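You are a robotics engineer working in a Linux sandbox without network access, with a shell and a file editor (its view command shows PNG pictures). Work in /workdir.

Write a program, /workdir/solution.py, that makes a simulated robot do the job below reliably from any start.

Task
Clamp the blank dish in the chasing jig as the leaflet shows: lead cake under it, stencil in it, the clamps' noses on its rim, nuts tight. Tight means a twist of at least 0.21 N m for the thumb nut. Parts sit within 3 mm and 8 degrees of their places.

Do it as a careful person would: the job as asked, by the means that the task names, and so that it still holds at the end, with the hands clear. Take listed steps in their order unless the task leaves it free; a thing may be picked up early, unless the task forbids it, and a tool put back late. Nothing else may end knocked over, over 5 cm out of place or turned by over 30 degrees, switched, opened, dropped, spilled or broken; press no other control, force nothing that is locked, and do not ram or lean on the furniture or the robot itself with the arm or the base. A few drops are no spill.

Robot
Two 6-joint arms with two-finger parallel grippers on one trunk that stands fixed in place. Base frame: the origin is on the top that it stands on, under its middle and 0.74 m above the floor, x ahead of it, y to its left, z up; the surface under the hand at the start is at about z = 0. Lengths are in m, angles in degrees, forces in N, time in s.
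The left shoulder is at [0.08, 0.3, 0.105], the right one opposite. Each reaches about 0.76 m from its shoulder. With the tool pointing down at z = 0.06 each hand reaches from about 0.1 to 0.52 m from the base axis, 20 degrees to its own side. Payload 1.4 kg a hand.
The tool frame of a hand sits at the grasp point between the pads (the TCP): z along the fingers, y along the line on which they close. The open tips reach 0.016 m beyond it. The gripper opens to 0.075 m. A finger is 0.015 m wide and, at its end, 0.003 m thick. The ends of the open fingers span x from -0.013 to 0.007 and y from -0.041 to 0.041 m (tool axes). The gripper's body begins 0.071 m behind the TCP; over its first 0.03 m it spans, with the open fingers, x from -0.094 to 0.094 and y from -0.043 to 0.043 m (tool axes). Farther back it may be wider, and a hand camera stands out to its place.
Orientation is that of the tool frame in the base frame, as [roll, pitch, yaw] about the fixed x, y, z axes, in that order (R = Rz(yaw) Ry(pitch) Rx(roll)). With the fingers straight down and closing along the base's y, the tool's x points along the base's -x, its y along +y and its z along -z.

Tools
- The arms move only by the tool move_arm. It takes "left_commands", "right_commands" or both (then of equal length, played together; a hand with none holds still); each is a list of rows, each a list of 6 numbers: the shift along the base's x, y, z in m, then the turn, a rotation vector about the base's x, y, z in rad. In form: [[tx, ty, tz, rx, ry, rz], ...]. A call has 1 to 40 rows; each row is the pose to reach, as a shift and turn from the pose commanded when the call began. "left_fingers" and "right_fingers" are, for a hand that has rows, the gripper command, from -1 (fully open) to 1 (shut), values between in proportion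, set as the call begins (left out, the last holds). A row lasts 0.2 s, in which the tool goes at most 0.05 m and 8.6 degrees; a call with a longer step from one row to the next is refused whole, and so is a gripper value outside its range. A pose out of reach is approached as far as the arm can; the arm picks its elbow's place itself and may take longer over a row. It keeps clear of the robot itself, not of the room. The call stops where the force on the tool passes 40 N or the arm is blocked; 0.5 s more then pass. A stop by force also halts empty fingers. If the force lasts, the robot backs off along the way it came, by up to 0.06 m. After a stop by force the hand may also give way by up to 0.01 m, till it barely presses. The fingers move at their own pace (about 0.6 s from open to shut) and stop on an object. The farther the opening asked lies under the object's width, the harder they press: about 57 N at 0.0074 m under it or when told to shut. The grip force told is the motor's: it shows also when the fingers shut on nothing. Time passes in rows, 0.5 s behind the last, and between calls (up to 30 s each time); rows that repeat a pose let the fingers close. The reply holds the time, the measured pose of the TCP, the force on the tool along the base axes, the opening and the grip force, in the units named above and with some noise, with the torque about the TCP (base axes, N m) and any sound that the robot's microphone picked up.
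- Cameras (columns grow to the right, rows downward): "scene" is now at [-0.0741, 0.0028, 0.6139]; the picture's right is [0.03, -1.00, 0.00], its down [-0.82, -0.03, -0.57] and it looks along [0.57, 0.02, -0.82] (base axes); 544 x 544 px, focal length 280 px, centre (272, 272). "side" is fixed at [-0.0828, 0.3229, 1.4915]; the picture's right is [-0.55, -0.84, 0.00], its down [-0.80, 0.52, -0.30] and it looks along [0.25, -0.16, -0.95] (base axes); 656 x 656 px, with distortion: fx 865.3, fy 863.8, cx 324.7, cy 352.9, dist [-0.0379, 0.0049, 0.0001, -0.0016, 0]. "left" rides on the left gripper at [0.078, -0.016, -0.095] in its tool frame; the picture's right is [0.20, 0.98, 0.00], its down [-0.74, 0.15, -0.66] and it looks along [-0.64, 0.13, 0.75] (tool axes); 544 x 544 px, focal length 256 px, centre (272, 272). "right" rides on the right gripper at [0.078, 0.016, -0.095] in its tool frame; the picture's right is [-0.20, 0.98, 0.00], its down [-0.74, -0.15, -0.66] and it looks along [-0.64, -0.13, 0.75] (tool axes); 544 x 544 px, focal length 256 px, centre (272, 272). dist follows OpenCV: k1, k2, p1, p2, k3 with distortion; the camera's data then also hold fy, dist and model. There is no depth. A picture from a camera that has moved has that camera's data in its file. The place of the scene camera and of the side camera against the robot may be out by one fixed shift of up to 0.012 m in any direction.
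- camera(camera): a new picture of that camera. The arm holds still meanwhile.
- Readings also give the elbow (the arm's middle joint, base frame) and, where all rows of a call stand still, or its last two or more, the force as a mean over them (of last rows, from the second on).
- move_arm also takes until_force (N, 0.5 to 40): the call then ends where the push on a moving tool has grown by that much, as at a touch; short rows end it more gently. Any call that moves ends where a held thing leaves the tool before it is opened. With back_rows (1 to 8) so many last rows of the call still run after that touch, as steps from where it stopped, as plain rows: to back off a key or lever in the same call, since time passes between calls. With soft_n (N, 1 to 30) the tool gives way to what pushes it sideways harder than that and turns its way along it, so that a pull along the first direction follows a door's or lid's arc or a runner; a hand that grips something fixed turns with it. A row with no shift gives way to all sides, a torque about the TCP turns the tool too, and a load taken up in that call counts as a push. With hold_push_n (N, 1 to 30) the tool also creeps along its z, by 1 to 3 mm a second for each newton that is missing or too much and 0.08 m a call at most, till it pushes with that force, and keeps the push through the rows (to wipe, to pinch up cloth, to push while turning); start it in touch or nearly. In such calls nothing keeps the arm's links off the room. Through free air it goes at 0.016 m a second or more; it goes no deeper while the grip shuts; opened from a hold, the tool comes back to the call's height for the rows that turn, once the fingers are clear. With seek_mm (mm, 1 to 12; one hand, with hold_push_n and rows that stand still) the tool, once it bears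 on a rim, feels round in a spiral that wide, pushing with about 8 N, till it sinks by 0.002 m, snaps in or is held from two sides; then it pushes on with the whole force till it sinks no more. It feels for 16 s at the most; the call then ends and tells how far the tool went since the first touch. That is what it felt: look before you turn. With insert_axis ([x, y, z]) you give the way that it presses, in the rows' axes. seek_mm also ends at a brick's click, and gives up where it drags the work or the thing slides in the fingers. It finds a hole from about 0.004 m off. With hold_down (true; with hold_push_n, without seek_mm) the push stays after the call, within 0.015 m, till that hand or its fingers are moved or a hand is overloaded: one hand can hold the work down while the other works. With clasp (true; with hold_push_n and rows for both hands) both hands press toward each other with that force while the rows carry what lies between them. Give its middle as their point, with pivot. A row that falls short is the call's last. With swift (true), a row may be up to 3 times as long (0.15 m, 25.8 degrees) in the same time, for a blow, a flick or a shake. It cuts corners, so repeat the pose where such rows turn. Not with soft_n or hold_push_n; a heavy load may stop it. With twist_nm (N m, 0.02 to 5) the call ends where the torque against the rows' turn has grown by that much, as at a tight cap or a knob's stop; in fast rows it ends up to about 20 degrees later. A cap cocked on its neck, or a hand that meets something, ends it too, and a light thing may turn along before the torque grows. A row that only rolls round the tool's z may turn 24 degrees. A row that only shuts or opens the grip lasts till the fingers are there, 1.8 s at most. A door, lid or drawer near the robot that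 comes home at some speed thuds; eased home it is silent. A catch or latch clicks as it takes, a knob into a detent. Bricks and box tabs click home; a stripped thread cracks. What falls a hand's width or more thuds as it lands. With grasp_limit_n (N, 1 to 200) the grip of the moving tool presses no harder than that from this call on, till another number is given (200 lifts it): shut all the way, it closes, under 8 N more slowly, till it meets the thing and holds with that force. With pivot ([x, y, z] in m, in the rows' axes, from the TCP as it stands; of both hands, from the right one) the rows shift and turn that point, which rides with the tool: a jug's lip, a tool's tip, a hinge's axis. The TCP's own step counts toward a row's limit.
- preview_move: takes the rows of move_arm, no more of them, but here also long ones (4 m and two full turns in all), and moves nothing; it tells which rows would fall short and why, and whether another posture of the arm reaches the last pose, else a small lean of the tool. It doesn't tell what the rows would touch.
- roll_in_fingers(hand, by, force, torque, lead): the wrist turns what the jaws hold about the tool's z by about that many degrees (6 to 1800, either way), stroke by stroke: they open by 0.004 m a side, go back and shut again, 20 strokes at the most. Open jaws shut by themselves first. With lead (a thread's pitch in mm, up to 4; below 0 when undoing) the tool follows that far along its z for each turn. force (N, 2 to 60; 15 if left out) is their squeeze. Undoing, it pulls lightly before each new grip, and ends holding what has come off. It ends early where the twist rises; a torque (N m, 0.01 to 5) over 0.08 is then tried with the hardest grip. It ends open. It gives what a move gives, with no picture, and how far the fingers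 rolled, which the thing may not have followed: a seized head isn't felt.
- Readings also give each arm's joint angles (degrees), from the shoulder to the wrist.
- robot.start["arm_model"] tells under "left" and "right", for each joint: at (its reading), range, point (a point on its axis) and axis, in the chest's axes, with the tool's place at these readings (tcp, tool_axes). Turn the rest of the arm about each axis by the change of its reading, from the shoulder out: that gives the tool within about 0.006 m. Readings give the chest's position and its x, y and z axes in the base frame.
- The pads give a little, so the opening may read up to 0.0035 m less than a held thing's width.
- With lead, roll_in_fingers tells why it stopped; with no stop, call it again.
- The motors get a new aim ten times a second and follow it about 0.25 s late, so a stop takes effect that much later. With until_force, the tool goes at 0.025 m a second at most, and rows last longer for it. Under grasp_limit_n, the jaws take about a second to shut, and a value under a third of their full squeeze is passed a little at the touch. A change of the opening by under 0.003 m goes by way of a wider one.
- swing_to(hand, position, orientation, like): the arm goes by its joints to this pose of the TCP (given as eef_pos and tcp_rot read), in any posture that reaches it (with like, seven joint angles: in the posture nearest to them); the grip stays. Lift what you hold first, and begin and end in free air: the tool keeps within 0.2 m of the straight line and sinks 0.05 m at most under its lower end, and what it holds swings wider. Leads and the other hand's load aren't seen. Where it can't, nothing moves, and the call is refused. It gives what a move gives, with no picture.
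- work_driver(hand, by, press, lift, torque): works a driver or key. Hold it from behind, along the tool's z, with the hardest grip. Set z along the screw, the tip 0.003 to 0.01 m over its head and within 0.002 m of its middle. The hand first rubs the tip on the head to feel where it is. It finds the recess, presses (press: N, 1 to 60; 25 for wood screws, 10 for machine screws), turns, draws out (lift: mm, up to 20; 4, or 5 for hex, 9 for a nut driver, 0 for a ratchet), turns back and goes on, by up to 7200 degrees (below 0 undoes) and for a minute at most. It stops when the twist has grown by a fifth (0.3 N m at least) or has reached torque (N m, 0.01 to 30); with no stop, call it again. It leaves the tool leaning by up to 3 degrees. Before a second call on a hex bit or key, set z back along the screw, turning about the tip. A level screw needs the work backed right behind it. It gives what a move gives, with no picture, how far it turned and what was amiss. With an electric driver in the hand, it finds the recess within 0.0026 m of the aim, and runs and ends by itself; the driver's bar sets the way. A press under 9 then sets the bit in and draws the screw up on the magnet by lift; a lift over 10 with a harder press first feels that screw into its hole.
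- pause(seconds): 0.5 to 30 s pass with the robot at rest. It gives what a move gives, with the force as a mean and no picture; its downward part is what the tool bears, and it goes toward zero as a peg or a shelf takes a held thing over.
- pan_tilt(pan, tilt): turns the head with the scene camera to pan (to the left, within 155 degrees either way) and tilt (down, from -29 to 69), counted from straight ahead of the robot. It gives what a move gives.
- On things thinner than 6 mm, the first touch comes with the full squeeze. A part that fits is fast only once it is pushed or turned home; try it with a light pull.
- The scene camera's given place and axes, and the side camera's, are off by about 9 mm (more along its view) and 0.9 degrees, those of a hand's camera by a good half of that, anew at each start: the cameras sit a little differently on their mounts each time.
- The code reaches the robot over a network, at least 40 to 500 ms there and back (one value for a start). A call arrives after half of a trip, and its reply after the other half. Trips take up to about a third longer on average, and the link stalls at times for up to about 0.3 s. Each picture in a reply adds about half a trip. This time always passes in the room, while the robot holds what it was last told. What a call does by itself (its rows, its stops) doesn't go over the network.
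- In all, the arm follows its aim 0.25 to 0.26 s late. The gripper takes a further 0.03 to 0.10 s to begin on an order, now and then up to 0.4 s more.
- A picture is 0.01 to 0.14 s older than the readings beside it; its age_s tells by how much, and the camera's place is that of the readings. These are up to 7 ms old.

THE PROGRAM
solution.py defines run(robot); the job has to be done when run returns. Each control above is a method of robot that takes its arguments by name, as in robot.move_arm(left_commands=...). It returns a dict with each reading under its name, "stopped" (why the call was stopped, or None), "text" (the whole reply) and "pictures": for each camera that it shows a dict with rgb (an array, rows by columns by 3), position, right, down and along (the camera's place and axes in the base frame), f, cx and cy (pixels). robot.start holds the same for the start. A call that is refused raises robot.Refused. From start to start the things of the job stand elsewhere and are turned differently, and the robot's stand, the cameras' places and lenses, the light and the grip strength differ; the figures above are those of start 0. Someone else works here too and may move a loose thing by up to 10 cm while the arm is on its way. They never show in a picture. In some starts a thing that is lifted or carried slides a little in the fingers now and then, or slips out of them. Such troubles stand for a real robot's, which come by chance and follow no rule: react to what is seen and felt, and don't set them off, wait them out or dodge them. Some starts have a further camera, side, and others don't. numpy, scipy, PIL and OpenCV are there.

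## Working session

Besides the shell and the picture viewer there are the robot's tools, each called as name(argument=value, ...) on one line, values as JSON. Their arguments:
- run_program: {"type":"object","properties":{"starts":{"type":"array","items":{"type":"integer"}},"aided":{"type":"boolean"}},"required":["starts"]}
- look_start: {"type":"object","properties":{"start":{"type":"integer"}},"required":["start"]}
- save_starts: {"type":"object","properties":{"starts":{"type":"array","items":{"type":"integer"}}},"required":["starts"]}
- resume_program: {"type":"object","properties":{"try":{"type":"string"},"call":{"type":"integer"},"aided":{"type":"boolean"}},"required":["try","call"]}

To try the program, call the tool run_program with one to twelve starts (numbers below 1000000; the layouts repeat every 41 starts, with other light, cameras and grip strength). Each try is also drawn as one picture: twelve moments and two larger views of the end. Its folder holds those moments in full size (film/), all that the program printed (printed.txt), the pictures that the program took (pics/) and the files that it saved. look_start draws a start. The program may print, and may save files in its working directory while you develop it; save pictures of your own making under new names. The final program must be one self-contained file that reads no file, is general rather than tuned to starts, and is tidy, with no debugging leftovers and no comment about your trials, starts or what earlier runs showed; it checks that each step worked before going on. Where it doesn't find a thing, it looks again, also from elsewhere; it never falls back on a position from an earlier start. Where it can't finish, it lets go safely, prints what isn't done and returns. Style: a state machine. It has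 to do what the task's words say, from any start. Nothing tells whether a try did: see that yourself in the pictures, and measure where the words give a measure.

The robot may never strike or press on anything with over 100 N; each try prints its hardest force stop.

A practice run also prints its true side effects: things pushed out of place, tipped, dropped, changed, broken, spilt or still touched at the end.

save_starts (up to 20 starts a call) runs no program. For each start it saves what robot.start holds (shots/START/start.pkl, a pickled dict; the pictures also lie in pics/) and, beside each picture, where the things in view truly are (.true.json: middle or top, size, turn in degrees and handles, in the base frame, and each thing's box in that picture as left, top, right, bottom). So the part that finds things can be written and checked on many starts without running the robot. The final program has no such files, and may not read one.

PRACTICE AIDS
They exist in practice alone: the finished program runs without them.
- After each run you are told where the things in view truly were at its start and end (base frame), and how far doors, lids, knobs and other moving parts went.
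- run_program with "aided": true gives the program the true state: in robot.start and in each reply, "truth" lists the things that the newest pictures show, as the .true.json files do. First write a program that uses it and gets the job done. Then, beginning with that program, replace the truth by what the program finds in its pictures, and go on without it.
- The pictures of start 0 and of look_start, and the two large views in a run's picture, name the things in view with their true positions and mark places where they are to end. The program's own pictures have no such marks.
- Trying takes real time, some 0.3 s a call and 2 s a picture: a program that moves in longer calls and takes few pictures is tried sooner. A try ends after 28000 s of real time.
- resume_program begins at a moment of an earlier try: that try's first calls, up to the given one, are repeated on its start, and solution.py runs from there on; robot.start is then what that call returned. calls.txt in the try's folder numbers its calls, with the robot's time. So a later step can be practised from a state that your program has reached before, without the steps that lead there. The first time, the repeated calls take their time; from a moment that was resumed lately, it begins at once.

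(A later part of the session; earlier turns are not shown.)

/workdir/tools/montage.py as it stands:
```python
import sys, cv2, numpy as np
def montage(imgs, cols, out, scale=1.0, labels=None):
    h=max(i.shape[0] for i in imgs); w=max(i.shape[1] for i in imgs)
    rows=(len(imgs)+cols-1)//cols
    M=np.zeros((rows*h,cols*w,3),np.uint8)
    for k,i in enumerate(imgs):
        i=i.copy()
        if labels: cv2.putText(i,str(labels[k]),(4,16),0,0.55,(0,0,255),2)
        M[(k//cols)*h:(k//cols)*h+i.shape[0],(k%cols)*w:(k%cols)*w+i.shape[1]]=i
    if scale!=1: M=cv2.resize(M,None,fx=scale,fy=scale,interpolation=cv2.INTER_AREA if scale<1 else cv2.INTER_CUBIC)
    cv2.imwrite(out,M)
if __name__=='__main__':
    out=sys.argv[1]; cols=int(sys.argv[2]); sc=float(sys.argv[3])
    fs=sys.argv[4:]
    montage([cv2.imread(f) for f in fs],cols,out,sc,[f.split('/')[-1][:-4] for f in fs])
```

```bash
cd /workdir; ls; ls tools runs; wc -l tools/*.py; cat tools/lib0.py tools/exp_common.py
```

```text
pics
runs
shots
solution.py
start0
tools
v
runs:
003_start5
004_start0
005_start0
006_start0
007_start0

tools:
e1.py
e2.py
e3.py
e4.py
edges0.py
exp_common.py
jig0.py
kin0.py
lib0.py
montage.py
shapefit.py
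t1.py
t2.py
t3.py
t4.py
t4b.py
t5.py
t6.py
t7.py
t8.py
   20 tools/e1.py
   23 tools/e2.py
   23 tools/e3.py
   22 tools/e4.py
  119 tools/edges0.py
   34 tools/exp_common.py
   20 tools/jig0.py
   21 tools/kin0.py
   47 tools/lib0.py
   15 tools/montage.py
   23 tools/shapefit.py
   14 tools/t1.py
   24 tools/t2.py
   37 tools/t3.py
   38 tools/t4.py
   38 tools/t4b.py
    9 tools/t5.py
   21 tools/t6.py
   59 tools/t7.py
   39 tools/t8.py
  646 total
import numpy as np, cv2, pickle, json, time
from scipy.spatial.transform import Rotation as Ro
SIDE={'left':1.0,'right':-1.0}
def rx(a): return Ro.from_rotvec([a,0,0]).as_matrix()
def ry(a): return Ro.from_rotvec([0,a,0]).as_matrix()
def rz(a): return Ro.from_rotvec([0,0,a]).as_matrix()
L1=0.264; L2=np.hypot(0.06,0.245); BEND=np.arctan2(0.06,0.245); L3=0.074; TOOL=np.array([0.044,0,0.1663])
def q_from(hand,j):
    s=-SIDE[hand]; j=np.radians(j)
    return np.array([s*j[0],j[1],j[3],j[4],s*(j[5]-np.pi/2),s*j[6]])
def fk(hand,q):
    r=0.02+L1*np.sin(q[1])+L2*np.sin(q[1]+q[2]-BEND)+L3*np.sin(q[1]+q[2]+q[3])
    z=0.105+L1*np.cos(q[1])+L2*np.cos(q[1]+q[2]-BEND)+L3*np.cos(q[1]+q[2]+q[3])
    R=rz(q[0])@ry(q[1]+q[2]+q[3])@rx(q[4])@rz(q[5])
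    return np.array([0.06+r*np.cos(q[0]),0.3*SIDE[hand]+r*np.sin(q[0]),z])+R@TOOL,R
def ik(hand,p,R):
    w=np.asarray(p)-R@TOOL-[0.06,0.3*SIDE[hand],0.105]
    q1=np.arctan2(w[1],w[0]); M=rz(-q1)@R
    q5=np.arcsin(np.clip(-M[1,2],-1,1)); phi=np.arctan2(M[0,2],M[2,2])%(2*np.pi); q6=np.arctan2(M[1,0],M[1,1])
    r=np.hypot(w[0],w[1])-0.02-L3*np.sin(phi); z=w[2]-L3*np.cos(phi)
    c=(r*r+z*z-L1*L1-L2*L2)/(2*L1*L2)
    if abs(c)>1: return None
    e=np.arccos(c); q2=np.arctan2(r,z)-np.arctan2(L2*np.sin(e),L1+L2*np.cos(e))
    return np.array([q1,q2,e+BEND,phi-q2-e-BEND,q5,q6])
def rpy(r): return Ro.from_euler('xyz',r,degrees=True).as_matrix()
def camR(c): return np.array([c['right'],c['down'],c['along']],float)
def proj(c,P):
    X=(np.asarray(P,float)-c['position'])@camR(c).T
    x=X[...,0]/X[...,2]; y=X[...,1]/X[...,2]
    if 'dist' in c:
        k1,k2,p1,p2,k3=c['dist']; r2=x*x+y*y; g=1+k1*r2+k2*r2*r2+k3*r2**3
        x,y=x*g+2*p1*x*y+p2*(r2+2*x*x), y*g+p1*(r2+2*y*y)+2*p2*x*y
    return np.stack([c['f']*x+c['cx'],c.get('fy',c['f'])*y+c['cy']],-1)
def topview(c,x0,x1,y0,y1,res,z=0):
    xs=np.arange(x1,x0,-res); ys=np.arange(y1,y0,-res)
    X,Y=np.meshgrid(xs,ys,indexing='ij')
    uv=proj(c,np.stack([X,Y,np.full_like(X,z)],-1)).astype(np.float32)
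    return cv2.remap(c['rgb'],uv[...,0]-0.5,uv[...,1]-0.5,cv2.INTER_CUBIC)
def jac(hand,q):
    p,R=fk(hand,q); J=np.zeros((6,6))
    for i in range(6):
        d=np.zeros(6); d[i]=1e-6; p2,R2=fk(hand,q+d)
        J[:3,i]=(p2-p)/1e-6; J[3:,i]=Ro.from_matrix(R2@R.T).as_rotvec()/1e-6
    return J
QLO=np.radians([-148,-88,2,-88,-88,-118]); QHI=np.radians([148,118,175,88,88,118])
def okq(q,m=2.0): return q is not None and np.all(q>QLO+np.radians(m)) and np.all(q<QHI-np.radians(m))
MOUNT={'left':[0.0779,-0.0162,-0.0950,-0.5998,-0.48814,1.30365],'right':[0.0779,0.0162,-0.0950,-0.51513,-0.63265,1.68977]}
np.set_printoptions(precision=2,suppress=True,linewidth=200)
class Dev:
    def __init__(s,robot):
        s.r=robot; s.last=robot.start; s.log=[]; s.qc={}
        for h in SIDE: s.qc[h]=s.q(h)
        s.log.append(('start',{},robot.start,dict(s.qc),robot.start))
    def call(s,name,tag='',**k):
        r=getattr(s.r,name)(**k)
        if 'left_eef_pos' in r or 'right_eef_pos' in r: s.last=r
        s.log.append((name+':'+tag,k,r,dict(s.qc),{a:b for a,b in s.last.items() if a!='pictures'}))
        return r
    def pose(s,h): return np.array(s.last[h+'_eef_pos']),rpy(s.last[h+'_tcp_rot'])
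    def q(s,h): return ik(h,*s.pose(h))
    def path(s,h,qs,hold=1,tag='',quiet=False,**k):
        p0,R0=fk(h,s.qc[h]); rows=[]; qa=s.qc[h]
        for qb in qs:
            n=1
            while True:
                P=[fk(h,qa+(qb-qa)*i/n) for i in range(n+1)]
                if all(np.linalg.norm(a[0]-b[0])<0.04 and Ro.from_matrix(a[1]@b[1].T).magnitude()<0.14 for a,b in zip(P,P[1:])): break
                n+=1
            rows+=[list(map(float,np.r_[p-p0,Ro.from_matrix(R@R0.T).as_rotvec()])) for p,R in P[1:]]; qa=qb
        rows+=[rows[-1]]*hold
        s.qc[h]=qa
        r=s.call('move_arm',tag,**{h+'_commands':rows},**k)
        pm,Rm=s.pose(h); p,R=fk(h,qa)
        if not quiet: print(tag,h,'t',r['t'],'err mm',(pm-p)*1e3,'dq',np.degrees(qa-s.q(h)),'F',r[h+'_contact_force'],'T',r[h+'_torque'],'w',r[h+'_gripper_width'],r[h+'_finger_force'],'stop',r['stopped'],'REACH' if 'out of reach' in r['text'] else '')
        return r
    def go(s,h,p,R,**k):
        q=ik(h,p,R)
        if not okq(q): print('unreachable',h,p,None if q is None else np.degrees(q)); return None
        return s.path(h,[q],**k)
    def save(s): pickle.dump(s.log,open('log.pkl','wb'))
def down(yaw,tilt=0.0): return rz(np.radians(yaw))@ry(np.pi-np.radians(tilt))
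```

```bash
cd /workdir; cat tools/edges0.py tools/jig0.py tools/t7.py tools/t8.py
```

```text
import numpy as np, cv2
from scipy.spatial.transform import Rotation as Ro
from scipy.spatial import ConvexHull
from scipy import ndimage as ndi
def unit(v): 
    v=np.asarray(v,float); return v/np.maximum(np.linalg.norm(v,axis=-1,keepdims=True),1e-12)
def frame(p=(0,0,0),R=None):
    T=np.eye(4); T[:3,3]=p
    if R is not None: T[:3,:3]=R
    return T
def inv(T): return frame(-T[:3,:3].T@T[:3,3],T[:3,:3].T)
def apply(T,P): return np.asarray(P)@T[:3,:3].T+T[:3,3]
def twist(x): return frame(x[:3],Ro.from_rotvec(x[3:6]).as_matrix())
def untwist(T): return np.r_[T[:3,3],Ro.from_matrix(T[:3,:3]).as_rotvec()]
class Shape:
    def __init__(s,rows=None,hulls=()):
        s.rows=np.zeros((0,14)) if rows is None else np.asarray(rows,float); s.hulls=list(hulls)
    def __add__(s,o): return Shape(np.vstack([s.rows,o.rows]),s.hulls+o.hulls)
    def moved(s,T):
        r=s.rows.copy(); r[:,:3]=apply(T,r[:,:3])
        for k in (3,6,9): r[:,k:k+3]=r[:,k:k+3]@T[:3,:3].T
        hs=[]
        for h in s.hulls:
            n=h[:,:3]@T[:3,:3].T; hs.append(np.c_[n,h[:,3]-n@T[:3,3]])
        return Shape(r,hs)
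def hull(P):
    return np.unique(np.round(ConvexHull(P).equations,7),axis=0)
def line(a,b,n1,n2,n,crease=1,tag=0):
    a=np.asarray(a,float); b=np.asarray(b,float)
    return [np.r_[a+(b-a)*t,unit(b-a),n1,n2,crease,tag] for t in 0.1+0.8*(np.arange(n)+0.5)/n]
def prism(poly,z0,z1,n=(6,4),tag=0,bottom=True):
    poly=np.asarray(poly,float); rows=[]; m=len(poly); up=np.array([0,0,1.])
    ns=[unit([b[1]-a[1],a[0]-b[0],0]) for a,b in zip(poly,np.roll(poly,-1,0))]
    for i in range(m):
        a,b=poly[i],poly[(i+1)%m]; k=n[0] if np.isscalar(n[0]) else n[0][i]
        rows+=line([*a,z1],[*b,z1],up,ns[i],k,1,tag)
        if bottom: rows+=line([*a,z0],[*b,z0],-up,ns[i],k,1,tag)
        rows+=line([*a,z0],[*a,z1],ns[i-1],ns[i],n[1],1,tag)
    return Shape(np.reshape(rows,(-1,14)),[hull([[*p,z] for p in poly for z in (z0,z1)])])
def box(x0,x1,y0,y1,z0,z1,**k): return prism([[x0,y0],[x1,y0],[x1,y1],[x0,y1]],z0,z1,**k)
def lathe(prof,n=48,side=3,tag=0,solid=True,crease=None):
    prof=np.asarray(prof,float); rows=[]
    seg=np.diff(prof,axis=0); nn=unit(np.c_[seg[:,1],-seg[:,0]])
    def at(v,a): return np.array([v[0]*np.cos(a),v[0]*np.sin(a),v[1]])
    for i in range(1,len(prof)-1):
        for a in np.arange(n)*2*np.pi/n:
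            rows.append(np.r_[at(prof[i],a),-np.sin(a),np.cos(a),0,at(nn[i-1],a),at(nn[i],a),1 if crease is None else crease[i-1],tag])
    for i in range(len(seg)):
        if side and nn[i][0]>0.9 and abs(seg[i][1])>0.004:
            for a in np.arange(36)*np.pi/18:
                rows+=line(at(prof[i],a),at(prof[i+1],a),at(nn[i],a-np.pi/36),at(nn[i],a+np.pi/36),side,0,tag)
    return Shape(rows,[hull([at(v,a) for v in prof for a in np.arange(20)*np.pi/10])] if solid else [])
def hidden(P,eye,hulls,gap=0.0012):
    out=np.zeros(len(P),bool); D=eye-P; Ln=np.linalg.norm(D,axis=1); D=D/Ln[:,None]
    for h in hulls:
        a=P@h[:,:3].T+h[:,3]+0.0002; b=D@h[:,:3].T
        t=-a/np.where(np.abs(b)<1e-9,1e-9,b)
        t0=np.where(b<0,t,-np.inf).max(1); t1=np.where(b>=0,t,np.inf).min(1)
        out|=(t1>np.maximum(t0,0)+gap*0.2)&(t0<Ln)
    return out
def visible(shape,eye,extra=()):
    r=shape.rows; v=eye-r[:,:3]
    f1=(r[:,6:9]*v).sum(1)>0; f2=(r[:,9:12]*v).sum(1)>0
    idx=np.nonzero((f1!=f2)|((r[:,12]>0)&f1&f2))[0]
    return idx[~hidden(r[idx,:3],eye,list(shape.hulls)+list(extra))]
def pix(X,f,c=271.5): return X[...,:2]/X[...,2:3]*f+c
def search(img,uv,nrm,reach,sig=None):
    ts=np.arange(-reach-1,reach+1.01,0.5); tan=nrm[:,::-1]*[1,-1]; prof=0
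    for o in (-1.5,0,1.5):
        Q=(uv[:,None]+ts[None,:,None]*nrm[:,None]+o*tan[:,None]).astype(np.float32)
        prof=prof+cv2.remap(img,Q[...,0],Q[...,1],cv2.INTER_CUBIC,borderMode=cv2.BORDER_REPLICATE)/3
    g=np.linalg.norm(prof[:,2:]-prof[:,:-2],axis=2); ts=ts[1:-1]
    peak=(g[:,1:-1]>=g[:,:-2])&(g[:,1:-1]>g[:,2:])
    sc=peak*np.sqrt(g[:,1:-1])*np.exp(-0.5*(ts[1:-1]/(sig or reach*0.8))**2)
    k=sc.argmax(1)+1; i=np.arange(len(uv)); a,b,c=g[i,k-1],g[i,k],g[i,k+1]
    d=ts[k]+0.25*(a-c)/np.minimum(a-2*b+c,-1e-6)
    return np.where(sc.max(1)>0,d,0),b*(sc.max(1)>0)
def prep(rgb): return cv2.GaussianBlur(rgb.astype(np.float32),(0,0),0.6)
def match(img,f,shape,Tco,reach,mask=None,extra=()):
    idx=visible(shape,inv(Tco)[:3,3],extra); r=shape.rows[idx]
    X=apply(Tco,r[:,:3]); uv=pix(X,f); ok=(X[:,2]>0.02)&(uv>3).all(1)&(uv<540).all(1)
    if mask is not None:
        k=np.clip(np.round(uv),0,543).astype(int); ok&=~mask[k[:,1],k[:,0]]
    idx,r,X,uv=idx[ok],r[ok],X[ok],uv[ok]
    if not len(idx): return idx,uv,uv,np.zeros(0),np.zeros(0)
    t=unit(pix(X+1e-4*r[:,3:6]@Tco[:3,:3].T,f)-uv); n=t[:,::-1]*[1,-1]
    d,g=search(img,uv,n,reach)
    return idx,uv,n,d,g
def fit(img,f,shape,Tco,reaches=(12,8,5,3,2,2),mask=None,sd=(0.02,)*3+(0.1,)*3,extra=()):
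    T0=Tco.copy(); W=np.diag(1/np.array(sd)**2)
    for reach in reaches:
        idx,uv,n,d,g=match(img,f,shape,Tco,reach,mask,extra)
        if len(idx)<8: return Tco,0,np.zeros((6,6))
        P=shape.rows[idx,:3]; goal=((uv*n).sum(1)+d); w0=np.clip(g/20,0,1)
        for it in range(4):
            X=apply(Tco,P); e=goal-(pix(X,f)*n).sum(1)
            a=np.c_[n,-(n*X[:,:2]).sum(1)/X[:,2]]*f/X[:,2:3]@Tco[:3,:3]
            J=np.c_[a,np.cross(P,a)]; w=w0/(1+(e/(0.25*reach))**2)
            H=J.T@(J*w[:,None]); x=np.linalg.solve(H+W,J.T@(w*e)-W@untwist(inv(T0)@Tco))
            Tco=Tco@twist(x)
    return Tco,float((w0*(np.abs(e)<0.8)).mean()),H
def draw(rgb,f,items,z=2,mask=None,roi=None):
    im=cv2.resize(np.ascontiguousarray(rgb[...,::-1]),None,fx=z,fy=z,interpolation=cv2.INTER_CUBIC)
    for shape,Tco,col in items:
        idx=visible(shape,inv(Tco)[:3,3]); X=apply(Tco,shape.rows[idx,:3]); X=X[X[:,2]>0.01]
        for u,v in pix(X,f):
            if 0<=u<543 and 0<=v<543 and (mask is None or not mask[int(v),int(u)]): cv2.circle(im,(int(((u+0.5)*z-0.5)*16),int(((v+0.5)*z-0.5)*16)),16,col,-1,cv2.LINE_AA,4)
    if roi: im=im[max(0,roi[1]*z):roi[3]*z,max(0,roi[0]*z):roi[2]*z]
    return im
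def camT(c): return frame(c['position'],Ro.from_matrix(np.array([c['right'],c['down'],c['along']]).T).as_matrix())
def loft(A,B,n,cap=0,tag=0):
    A=np.asarray(A,float); B=np.asarray(B,float); mid=np.vstack([A,B]).mean(0); m=len(A); ns=[]; rows=[]
    for i in range(m):
        j=(i+1)%m; v=unit(np.cross(B[j]-A[i],B[i]-A[j])); ns.append(v*np.sign(v@(A[i]+A[j]+B[i]+B[j]-4*mid)))
    top=unit(np.cross(A[2]-A[0],A[3]-A[1])); top*=np.sign(top@(A.mean(0)-mid))
    for i in range(m):
        rows+=line(A[i],B[i],ns[i-1],ns[i],n,0,tag)
        if cap: rows+=line(A[i],A[(i+1)%m],top,ns[i],cap,0,tag)
    return Shape(rows,[hull(np.vstack([A,B]))])
from lib0 import *
from edges0 import *
JP=dict(R=0.122,H=0.010,ro=0.0335,ri=0.030,rh=0.004,b0=0.072,b1=0.115,bw=0.018,bh=0.046,h0=0.099,hw=0.0115,hh=0.055,ch=0.065,cw=0.018,c1=0.115,sr=0.086,sh=0.085,sd=0.004,lx=0.14,lw=0.011,lh=0.004,la=1.5708)
def jig(p):
    s=lathe([[0,0],[p['R'],0],[p['R'],p['H']],[0,p['H']]],120,0,1)
    s+=lathe([[p['ro'],p['H']],[p['ro'],p['H']+p['rh']],[p['ri'],p['H']+p['rh']],[p['ri'],p['H']]],40,0,2,False)
    b=box(p['b0'],p['b1'],-p['bw'],p['bw'],p['H'],p['bh'],n=(8,8),tag=3,bottom=False)
    b+=box(p['h0'],p['b1'],-p['hw'],p['hw'],p['bh'],p['hh'],n=(5,0),tag=4,bottom=False)
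    b+=box(p['h0'],p['c1'],p['hw'],p['cw'],p['bh'],p['ch'],n=([4,1,4,1],3),tag=5,bottom=False)
    b+=box(p['h0'],p['c1'],-p['cw'],-p['hw'],p['bh'],p['ch'],n=([4,1,4,1],3),tag=5,bottom=False)
    r=p['sd']
    b+=lathe([[r,p['bh']],[r,p['sh']-0.001],[r-0.001,p['sh']],[0,p['sh']]],14,10,6,crease=[0,0]).moved(frame([p['sr'],0,0]))
    for k in range(3): s+=b.moved(frame(R=rz(k*2*np.pi/3)))
    for k in range(2): s+=box(p['R']-0.005,p['lx'],-p['lw'],p['lw'],0,p['lh'],n=([4,5,4,0],0),tag=7).moved(frame(R=rz(p['la']+k*np.pi)))
    return s
def gmask(L,h):
    ims=np.array([r['pictures'][h]['rgb'] for n,k,r,_,_ in L if n=='camera:jig' and h in r['pictures']]).astype(float).mean(3)
    m=(np.percentile(ims,80,axis=0)<120); m[:215]=0
    m=ndi.binary_fill_holes(ndi.binary_closing(np.pad(m,10,'edge'),iterations=6))[10:-10,10:-10]
    return ndi.binary_dilation(m,iterations=5)
from jig0 import *
from montage import montage
np.set_printoptions(precision=2,suppress=True,linewidth=200)
FP=dict(z0=0.016,f0=0.002,b0=-0.0065,t0=0.002,i0=0.0,z1=-0.012,f1=0.003,b1=-0.027,t1=0.006,i1=0.0003,f2=0.003,b2=-0.059,t2=0.0225,i2=0.003)
def fingers(p,w):
    S=Shape()
    for s in (1,-1):
        sec=[[[p['f%d'%k],s*(w/2+p['i%d'%k]),z],[p['f%d'%k],s*(w/2+p['t%d'%k]),z],[p['b%d'%k],s*(w/2+p['t%d'%k]),z],[p['b%d'%k],s*(w/2+p['i%d'%k]),z]] for k,z in enumerate((p['z0'],p['z1'],-0.052))]
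        S+=loft(sec[0],sec[1],16,4)+loft(sec[1],sec[2],16)
    return S
if __name__=='__main__':
    G=[]
    for st in range(31):
        s=pickle.load(open(f'shots/{st}/start.pkl','rb'))
        for h in SIDE: G.append(dict(h=h,st=st,views=[(s['pictures'][h]['rgb'],0.075)]))
    L=pickle.load(open('runs/006_start0/log.pkl','rb'))
    for n,k,r,qc,la in L:
        if n=='camera:fing': h=k['camera']; G[h=='right']['views'].append((r['pictures'][h]['rgb'],max(0,la[h+'_gripper_width'])))
    mask=np.zeros((544,544),bool); mask[385:]=True
    for g in G:
        g['T0']=inv(twist(np.array(MOUNT[g['h']]))); g['T']=g['T0'].copy(); g['imgs']=[prep(v[0]) for v in g['views']]
        S=fingers(FP,0.075); best=None
        for dx in (-0.004,0,0.004):
          for dy in (-0.004,0,0.004):
            T,q,_=fit(g['imgs'][0],256.5,S,g['T0']@frame([dx,dy,0]),(10,6,4,3),mask,sd=(0.004,)*3+(0.003,)*3)
            if best is None or q>best[1]: best=T,q
        g['T']=best[0]
    P=dict(FP); free=[k for k in FP if k not in('i0',)]; sd=np.array([0.003]*3+[0.005]*3)
    for reach in (5,4,4,3,3,3,2,2,2,2):
        cache={}
        def shp(w):
            if w not in cache:
                S=fingers(P,w); D=[]
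                for k in free:
                    Q=dict(P); Q[k]+=1e-5; D.append((fingers(Q,w).rows[:,:3]-S.rows[:,:3])/1e-5)
                cache[w]=S,np.array(D)
            return cache[w]
        nf=len(free); H=np.eye(nf)/0.01**2; b=-np.array([P[k]-FP[k] for k in free])/0.01**2; es=[]
        for g in G:
            Js,Ks,ws,ds=[],[],[],[]; T=g['T']
            for img,(rgb,w) in zip(g['imgs'],g['views']):
                S,D=shp(w); idx,uv,n,d,gg=match(img,256.5,S,T,reach,mask); Pn=S.rows[idx,:3]; X=apply(T,Pn)
                a=np.c_[n,-(n*X[:,:2]).sum(1)/X[:,2]]*256.5/X[:,2:3]@T[:3,:3]
                Js.append(np.c_[a,np.cross(Pn,a)]); Ks.append(np.einsum('nk,pnk->np',a,D[:,idx])); ws.append(np.clip(gg/40,0,1)/(1+(d/(0.25*reach))**2)); ds.append(d)
            J,K,w,d=np.vstack(Js),np.vstack(Ks),np.concatenate(ws),np.concatenate(ds); es.append(np.abs(d)); g['q']=(np.abs(d)<0.7).mean()
            e=untwist(T@inv(g['T0'])); Ad=np.zeros((6,6))
            for i in range(6): z=np.zeros(6); z[i]=1e-6; Ad[:,i]=(untwist(T@twist(z)@inv(g['T0']))-e)/1e-6
            Ad/=sd[:,None]; g['e']=e
            A=np.linalg.inv(J.T@(J*w[:,None])+Ad.T@Ad); B=J.T@(K*w[:,None]); c=J.T@(w*d)-Ad.T@(e/sd)
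            H+=K.T@(K*w[:,None])-B.T@A@B; b+=K.T@(w*d)-B.T@A@c; g['s']=A,B,c
        x=np.linalg.solve(H,b)
        for k,dx in zip(free,x): P[k]+=dx
        for g in G: A,B,c=g['s']; g['T']=g['T']@twist(A@(c-B@x))
    print(np.median(np.concatenate(es)),{k:round(float(P[k])*1e3,2) for k in P})
    print([round(g['q'],2) for g in G])
    for h in SIDE:
        E=np.array([g['e'] for g in G if g['h']==h])*1e3; print(h,E.mean(0),E.std(0),'start0',-E[0])
    ims=[draw(G[i]['views'][j][0],256.5,[(fingers(P,G[i]['views'][j][1]),G[i]['T'],(0,255,0))],3,mask,(150,215,400,350)) for i,j in ((0,0),(1,1),(1,4),(0,5))]
    montage(ims,2,'v/a.png')
from jig0 import *
from shapefit import *
from t7 import fingers
from montage import montage
np.set_printoptions(precision=2,suppress=True,linewidth=200)
FP={k:v/1e3 for k,v in {'z0': 14.33, 'f0': 5.99, 'b0': -6.15, 't0': 2.81, 'i0': 0.0, 'z1': -12.3, 'f1': 6.01, 'b1': -29.03, 't1': 7.53, 'i1': 0.72, 'f2': 6.27, 'b2': -65.02, 't2': 23.91, 'i2': 3.56}.items()}
L=pickle.load(open('runs/006_start0/log.pkl','rb')); L5=pickle.load(open('runs/005_start0/log.pkl','rb')); M={h:gmask(L5,h) for h in SIDE}
OFF={'right':np.radians([3.3,0.,-0.1,-2.8,0.4,0]),'left':np.radians([2.0,0.5,-0.2,4.7,-3.85,0.2])}
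ME={'left':np.array([-3.74,3.13,-9.51,0.46,4.41,0.35])/1e3,'right':np.array([0.34,-1.83,-4.64,6.99,-0.89,-0.09])/1e3}
def truecam(h,c):
    Tt=camT(c)@inv(twist(np.array(MOUNT[h]))); return frame(*fk(h,ik(h,Tt[:3,3],Tt[:3,:3])+OFF[h]))@twist(np.array(MOUNT[h]))@twist(ME[h])
def clamp(p):
    s=prism([[p['n'],-p['nw']],[p['n'],p['nw']],[p['s'],p['w']],[p['h'],p['w']],[p['h'],-p['w']],[p['s'],-p['w']]],0,p['H'],n=([4,6,14,8,14,6],3))
    return s+lathe([[p['r']+0.001,p['H']],[p['r'],p['H']],[p['r'],p['H']-0.002]],20,0,1,False)
def nut(p): return lathe([[0,0],[p['R'],0],[p['R'],p['H']],[0,p['H']]],48,4)+lathe([[p['r']+0.001,p['H']],[p['r'],p['H']],[p['r'],p['H']-0.002]],20,0,1,False)
def cake(p): return lathe([[0,0],[p['R'],0],[p['R'],p['H']],[0,p['H']]],72,3)
def sten(p): return lathe([[0,0],[p['R'],0],[p['R'],p['t']],[0,p['t']]],90,0,crease=[0,0])+lathe([[p['k0'],p['t']],[p['k0'],p['kh']]],24,8)+lathe([[0,p['kh']],[p['k1'],p['kh']],[p['k1'],p['H']],[0,p['H']]],24,3)
def dish(p): return lathe([[0,0],[p['R0'],0],[p['R'],p['H']],[0,p['H']]],90,4)+lathe([[p['ri']+0.001,p['H']],[p['ri'],p['H']],[p['rf'],p['f']],[0,p['f']]],90,0,1,False)
ims=[];OUT=[]
for nm,b,P,free,T in (('clamp',clamp,dict(n=0.023,nw=0.004,s=0.011,w=0.01,h=-0.028,H=0.012,r=0.005),['n','nw','s','w','h','r'],frame([0.383,-0.239,0],rz(np.radians(264)))),
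    ('nut',nut,dict(R=0.014,H=0.015,r=0.004),['R','r'],frame([0.226,-0.182,0])),
    ('cake',cake,dict(R=0.028,H=0.014),['H'],frame([0.123,0.148,0])),
    ('sten',sten,dict(R=0.0605,t=0.001,k0=0.008,k1=0.009,H=0.036,kh=0.028),['k0','k1','H','kh'],frame([0.441,0.428,0])),
    ('dish',dish,dict(R=0.07,R0=0.064,H=0.031,ri=0.067,rf=0.062,f=0.003),['R0','H','ri','rf','f'],frame([0.324,0.293,0]))):
    V=[]; S=b(P)
    for i,(n,k,r,qc,la) in enumerate(L):
        if n!='camera:'+nm: continue
        h=k['camera']; c=r['pictures'][h]; img=prep(c['rgb']); Tc=truecam(h,c); sd=(0.01,0.01,0.001,0.004,0.004,0.1 if nm=='clamp' else 0.001)
        T1=(V[-1]['Tc']@V[-1]['T']) if V else T; gr=np.arange(-1,2)*0.003 if V else np.arange(-6,7)*0.004
        best=max((fit(img,256.5,S,inv(Tc)@frame(T1[:3,3]*[1,1,0]+[dx,dy,0],T[:3,:3]),(7,4,3,2),M[h],sd) for dx in gr for dy in gr),key=lambda a:a[1])
        V.append(dict(img=img,f=256.5,T=best[0],mask=M[h],i=i,h=h,Tc=Tc,sd=sd,rgb=c['rgb']))
    P=shapefit(b,P,free,V,(4,3,3,2,2,2),verbose=False); print(nm,{k:round(float(P[k])*1e3,1) for k in P})
    for v in V[::3]: print('   ',v['i'],round(v['q'],2),(v['Tc']@v['T'])[:3,3]*1e3,np.degrees(Ro.from_matrix((v['Tc']@v['T'])[:3,:3]).as_euler('xyz')))
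    OUT+=[dict(nm=nm,i=v['i'],h=v['h'],T=v['T'],q=v['q'],P=P) for v in V]
    for v in (V[2],V[-2]):
        u=pix(v['T'][:3,3],256.5).astype(int); s,z=dict(clamp=(66,3),nut=(50,4),cake=(66,3),sten=(100,2),dish=(100,2))[nm]
        ims.append(draw(v['rgb'],256.5,[(b(P),v['T'],(0,255,0))],z,v['mask'],(u[0]-s,u[1]-s+10,u[0]+s,u[1]+s+10)))
montage(ims,4,'v/a.png')
pickle.dump(OUT,open('v/parts.pkl','wb'))
```

View /workdir/start0/pics/000_scene.png

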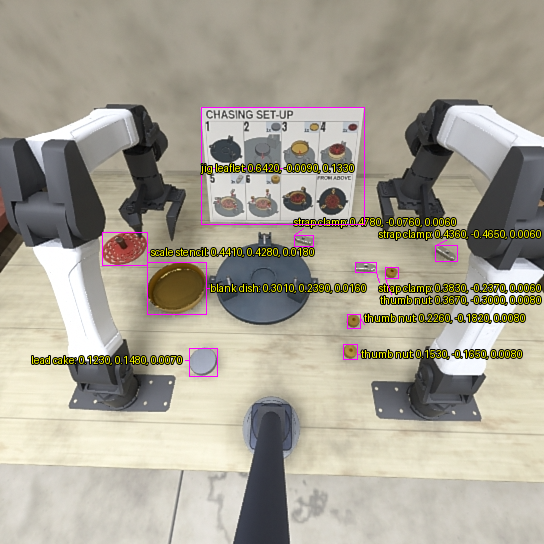

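```bash
cd /workdir; cat tools/montage.py; python3 tools/montage.py v/a.png 4 0.8 $(for i in 1 2 3 4 5 6 7 8 9 10 11 12; do echo shots/$i/pics/000_scene.png; done); python3 - <<'E'
import json,glob
print(glob.glob('shots/1/pics/*'))
print(open('shots/1/pics/000_scene.true.json').read()[:1200])
E
```

```text
import sys, cv2, numpy as np
def montage(imgs, cols, out, scale=1.0, labels=None):
    h=max(i.shape[0] for i in imgs); w=max(i.shape[1] for i in imgs)
    rows=(len(imgs)+cols-1)//cols
    M=np.zeros((rows*h,cols*w,3),np.uint8)
    for k,i in enumerate(imgs):
        i=i.copy()
        if labels: cv2.putText(i,str(labels[k]),(4,16),0,0.55,(0,0,255),2)
        M[(k//cols)*h:(k//cols)*h+i.shape[0],(k%cols)*w:(k%cols)*w+i.shape[1]]=i
    if scale!=1: M=cv2.resize(M,None,fx=scale,fy=scale,interpolation=cv2.INTER_AREA if scale<1 else cv2.INTER_CUBIC)
    cv2.imwrite(out,M)
if __name__=='__main__':
    out=sys.argv[1]; cols=int(sys.argv[2]); sc=float(sys.argv[3])
    fs=sys.argv[4:]
    montage([cv2.imread(f) for f in fs],cols,out,sc,[f.split('/')[-1][:-4] for f in fs])
['shots/1/pics/000_scene.png', 'shots/1/pics/000_left.json', 'shots/1/pics/000_left.png', 'shots/1/pics/000_side.true.json', 'shots/1/pics/000_scene.json', 'shots/1/pics/000_scene.true.json', 'shots/1/pics/000_right.true.json', 'shots/1/pics/000_right.png', 'shots/1/pics/000_left.true.json', 'shots/1/pics/000_side.json', 'shots/1/pics/000_right.json', 'shots/1/pics/000_side.png']
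{"time_s": 0.0, "things": [{"name": "lead cake", "centre": [0.361, 0.411, 0.007], "size": [0.056, 0.056, 0.014], "yaw": -130.0, "tilt": 0, "foot_top_z": [0.0, 0.014], "box": [212, 236, 227, 249]}, {"name": "blank dish", "centre": [0.52, 0.483, 0.016], "size": [0.14, 0.138, 0.031], "yaw": 76.0, "tilt": 0, "foot_top_z": [0.0, 0.031], "box": [214, 198, 236, 223]}, {"name": "scale stencil", "centre": [0.694, 0.172, 0.018], "size": [0.121, 0.121, 0.036], "yaw": -16.0, "tilt": 0, "foot_top_z": [0.0, 0.036], "box": [288, 197, 314, 214]}, {"name": "strap clamp", "centre": [0.314, -0.081, 0.006], "size": [0.051, 0.02, 0.012], "yaw": -94.0, "tilt": 0, "foot_top_z": [0.0, 0.012], "box": [337, 285, 354, 296]}, {"name": "strap clamp", "centre": [0.014, -0.168, 0.006], "size": [0.051, 0.02, 0.012], "yaw": 142.0, "tilt": 0, "foot_top_z": [0.0, 0.012], "box": [352, 391, 372, 410]}, {"name": "strap clamp", "centre": [0.198, 0.027, 0.006], "size": [0.051, 0.02, 0.012], "yaw": -146.0, "tilt": 0, "foot_top_z": [0.0, 0.012], "box": [300, 302, 310, 319]}, {"name": "thumb nut", "centre": [0.219, -0.127, 0.008], "size": [0.028, 0.028, 0.015], "yaw": 13.0, "tilt": 0, "foot_top_z": [0.0, 0.015], "box": [350
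```

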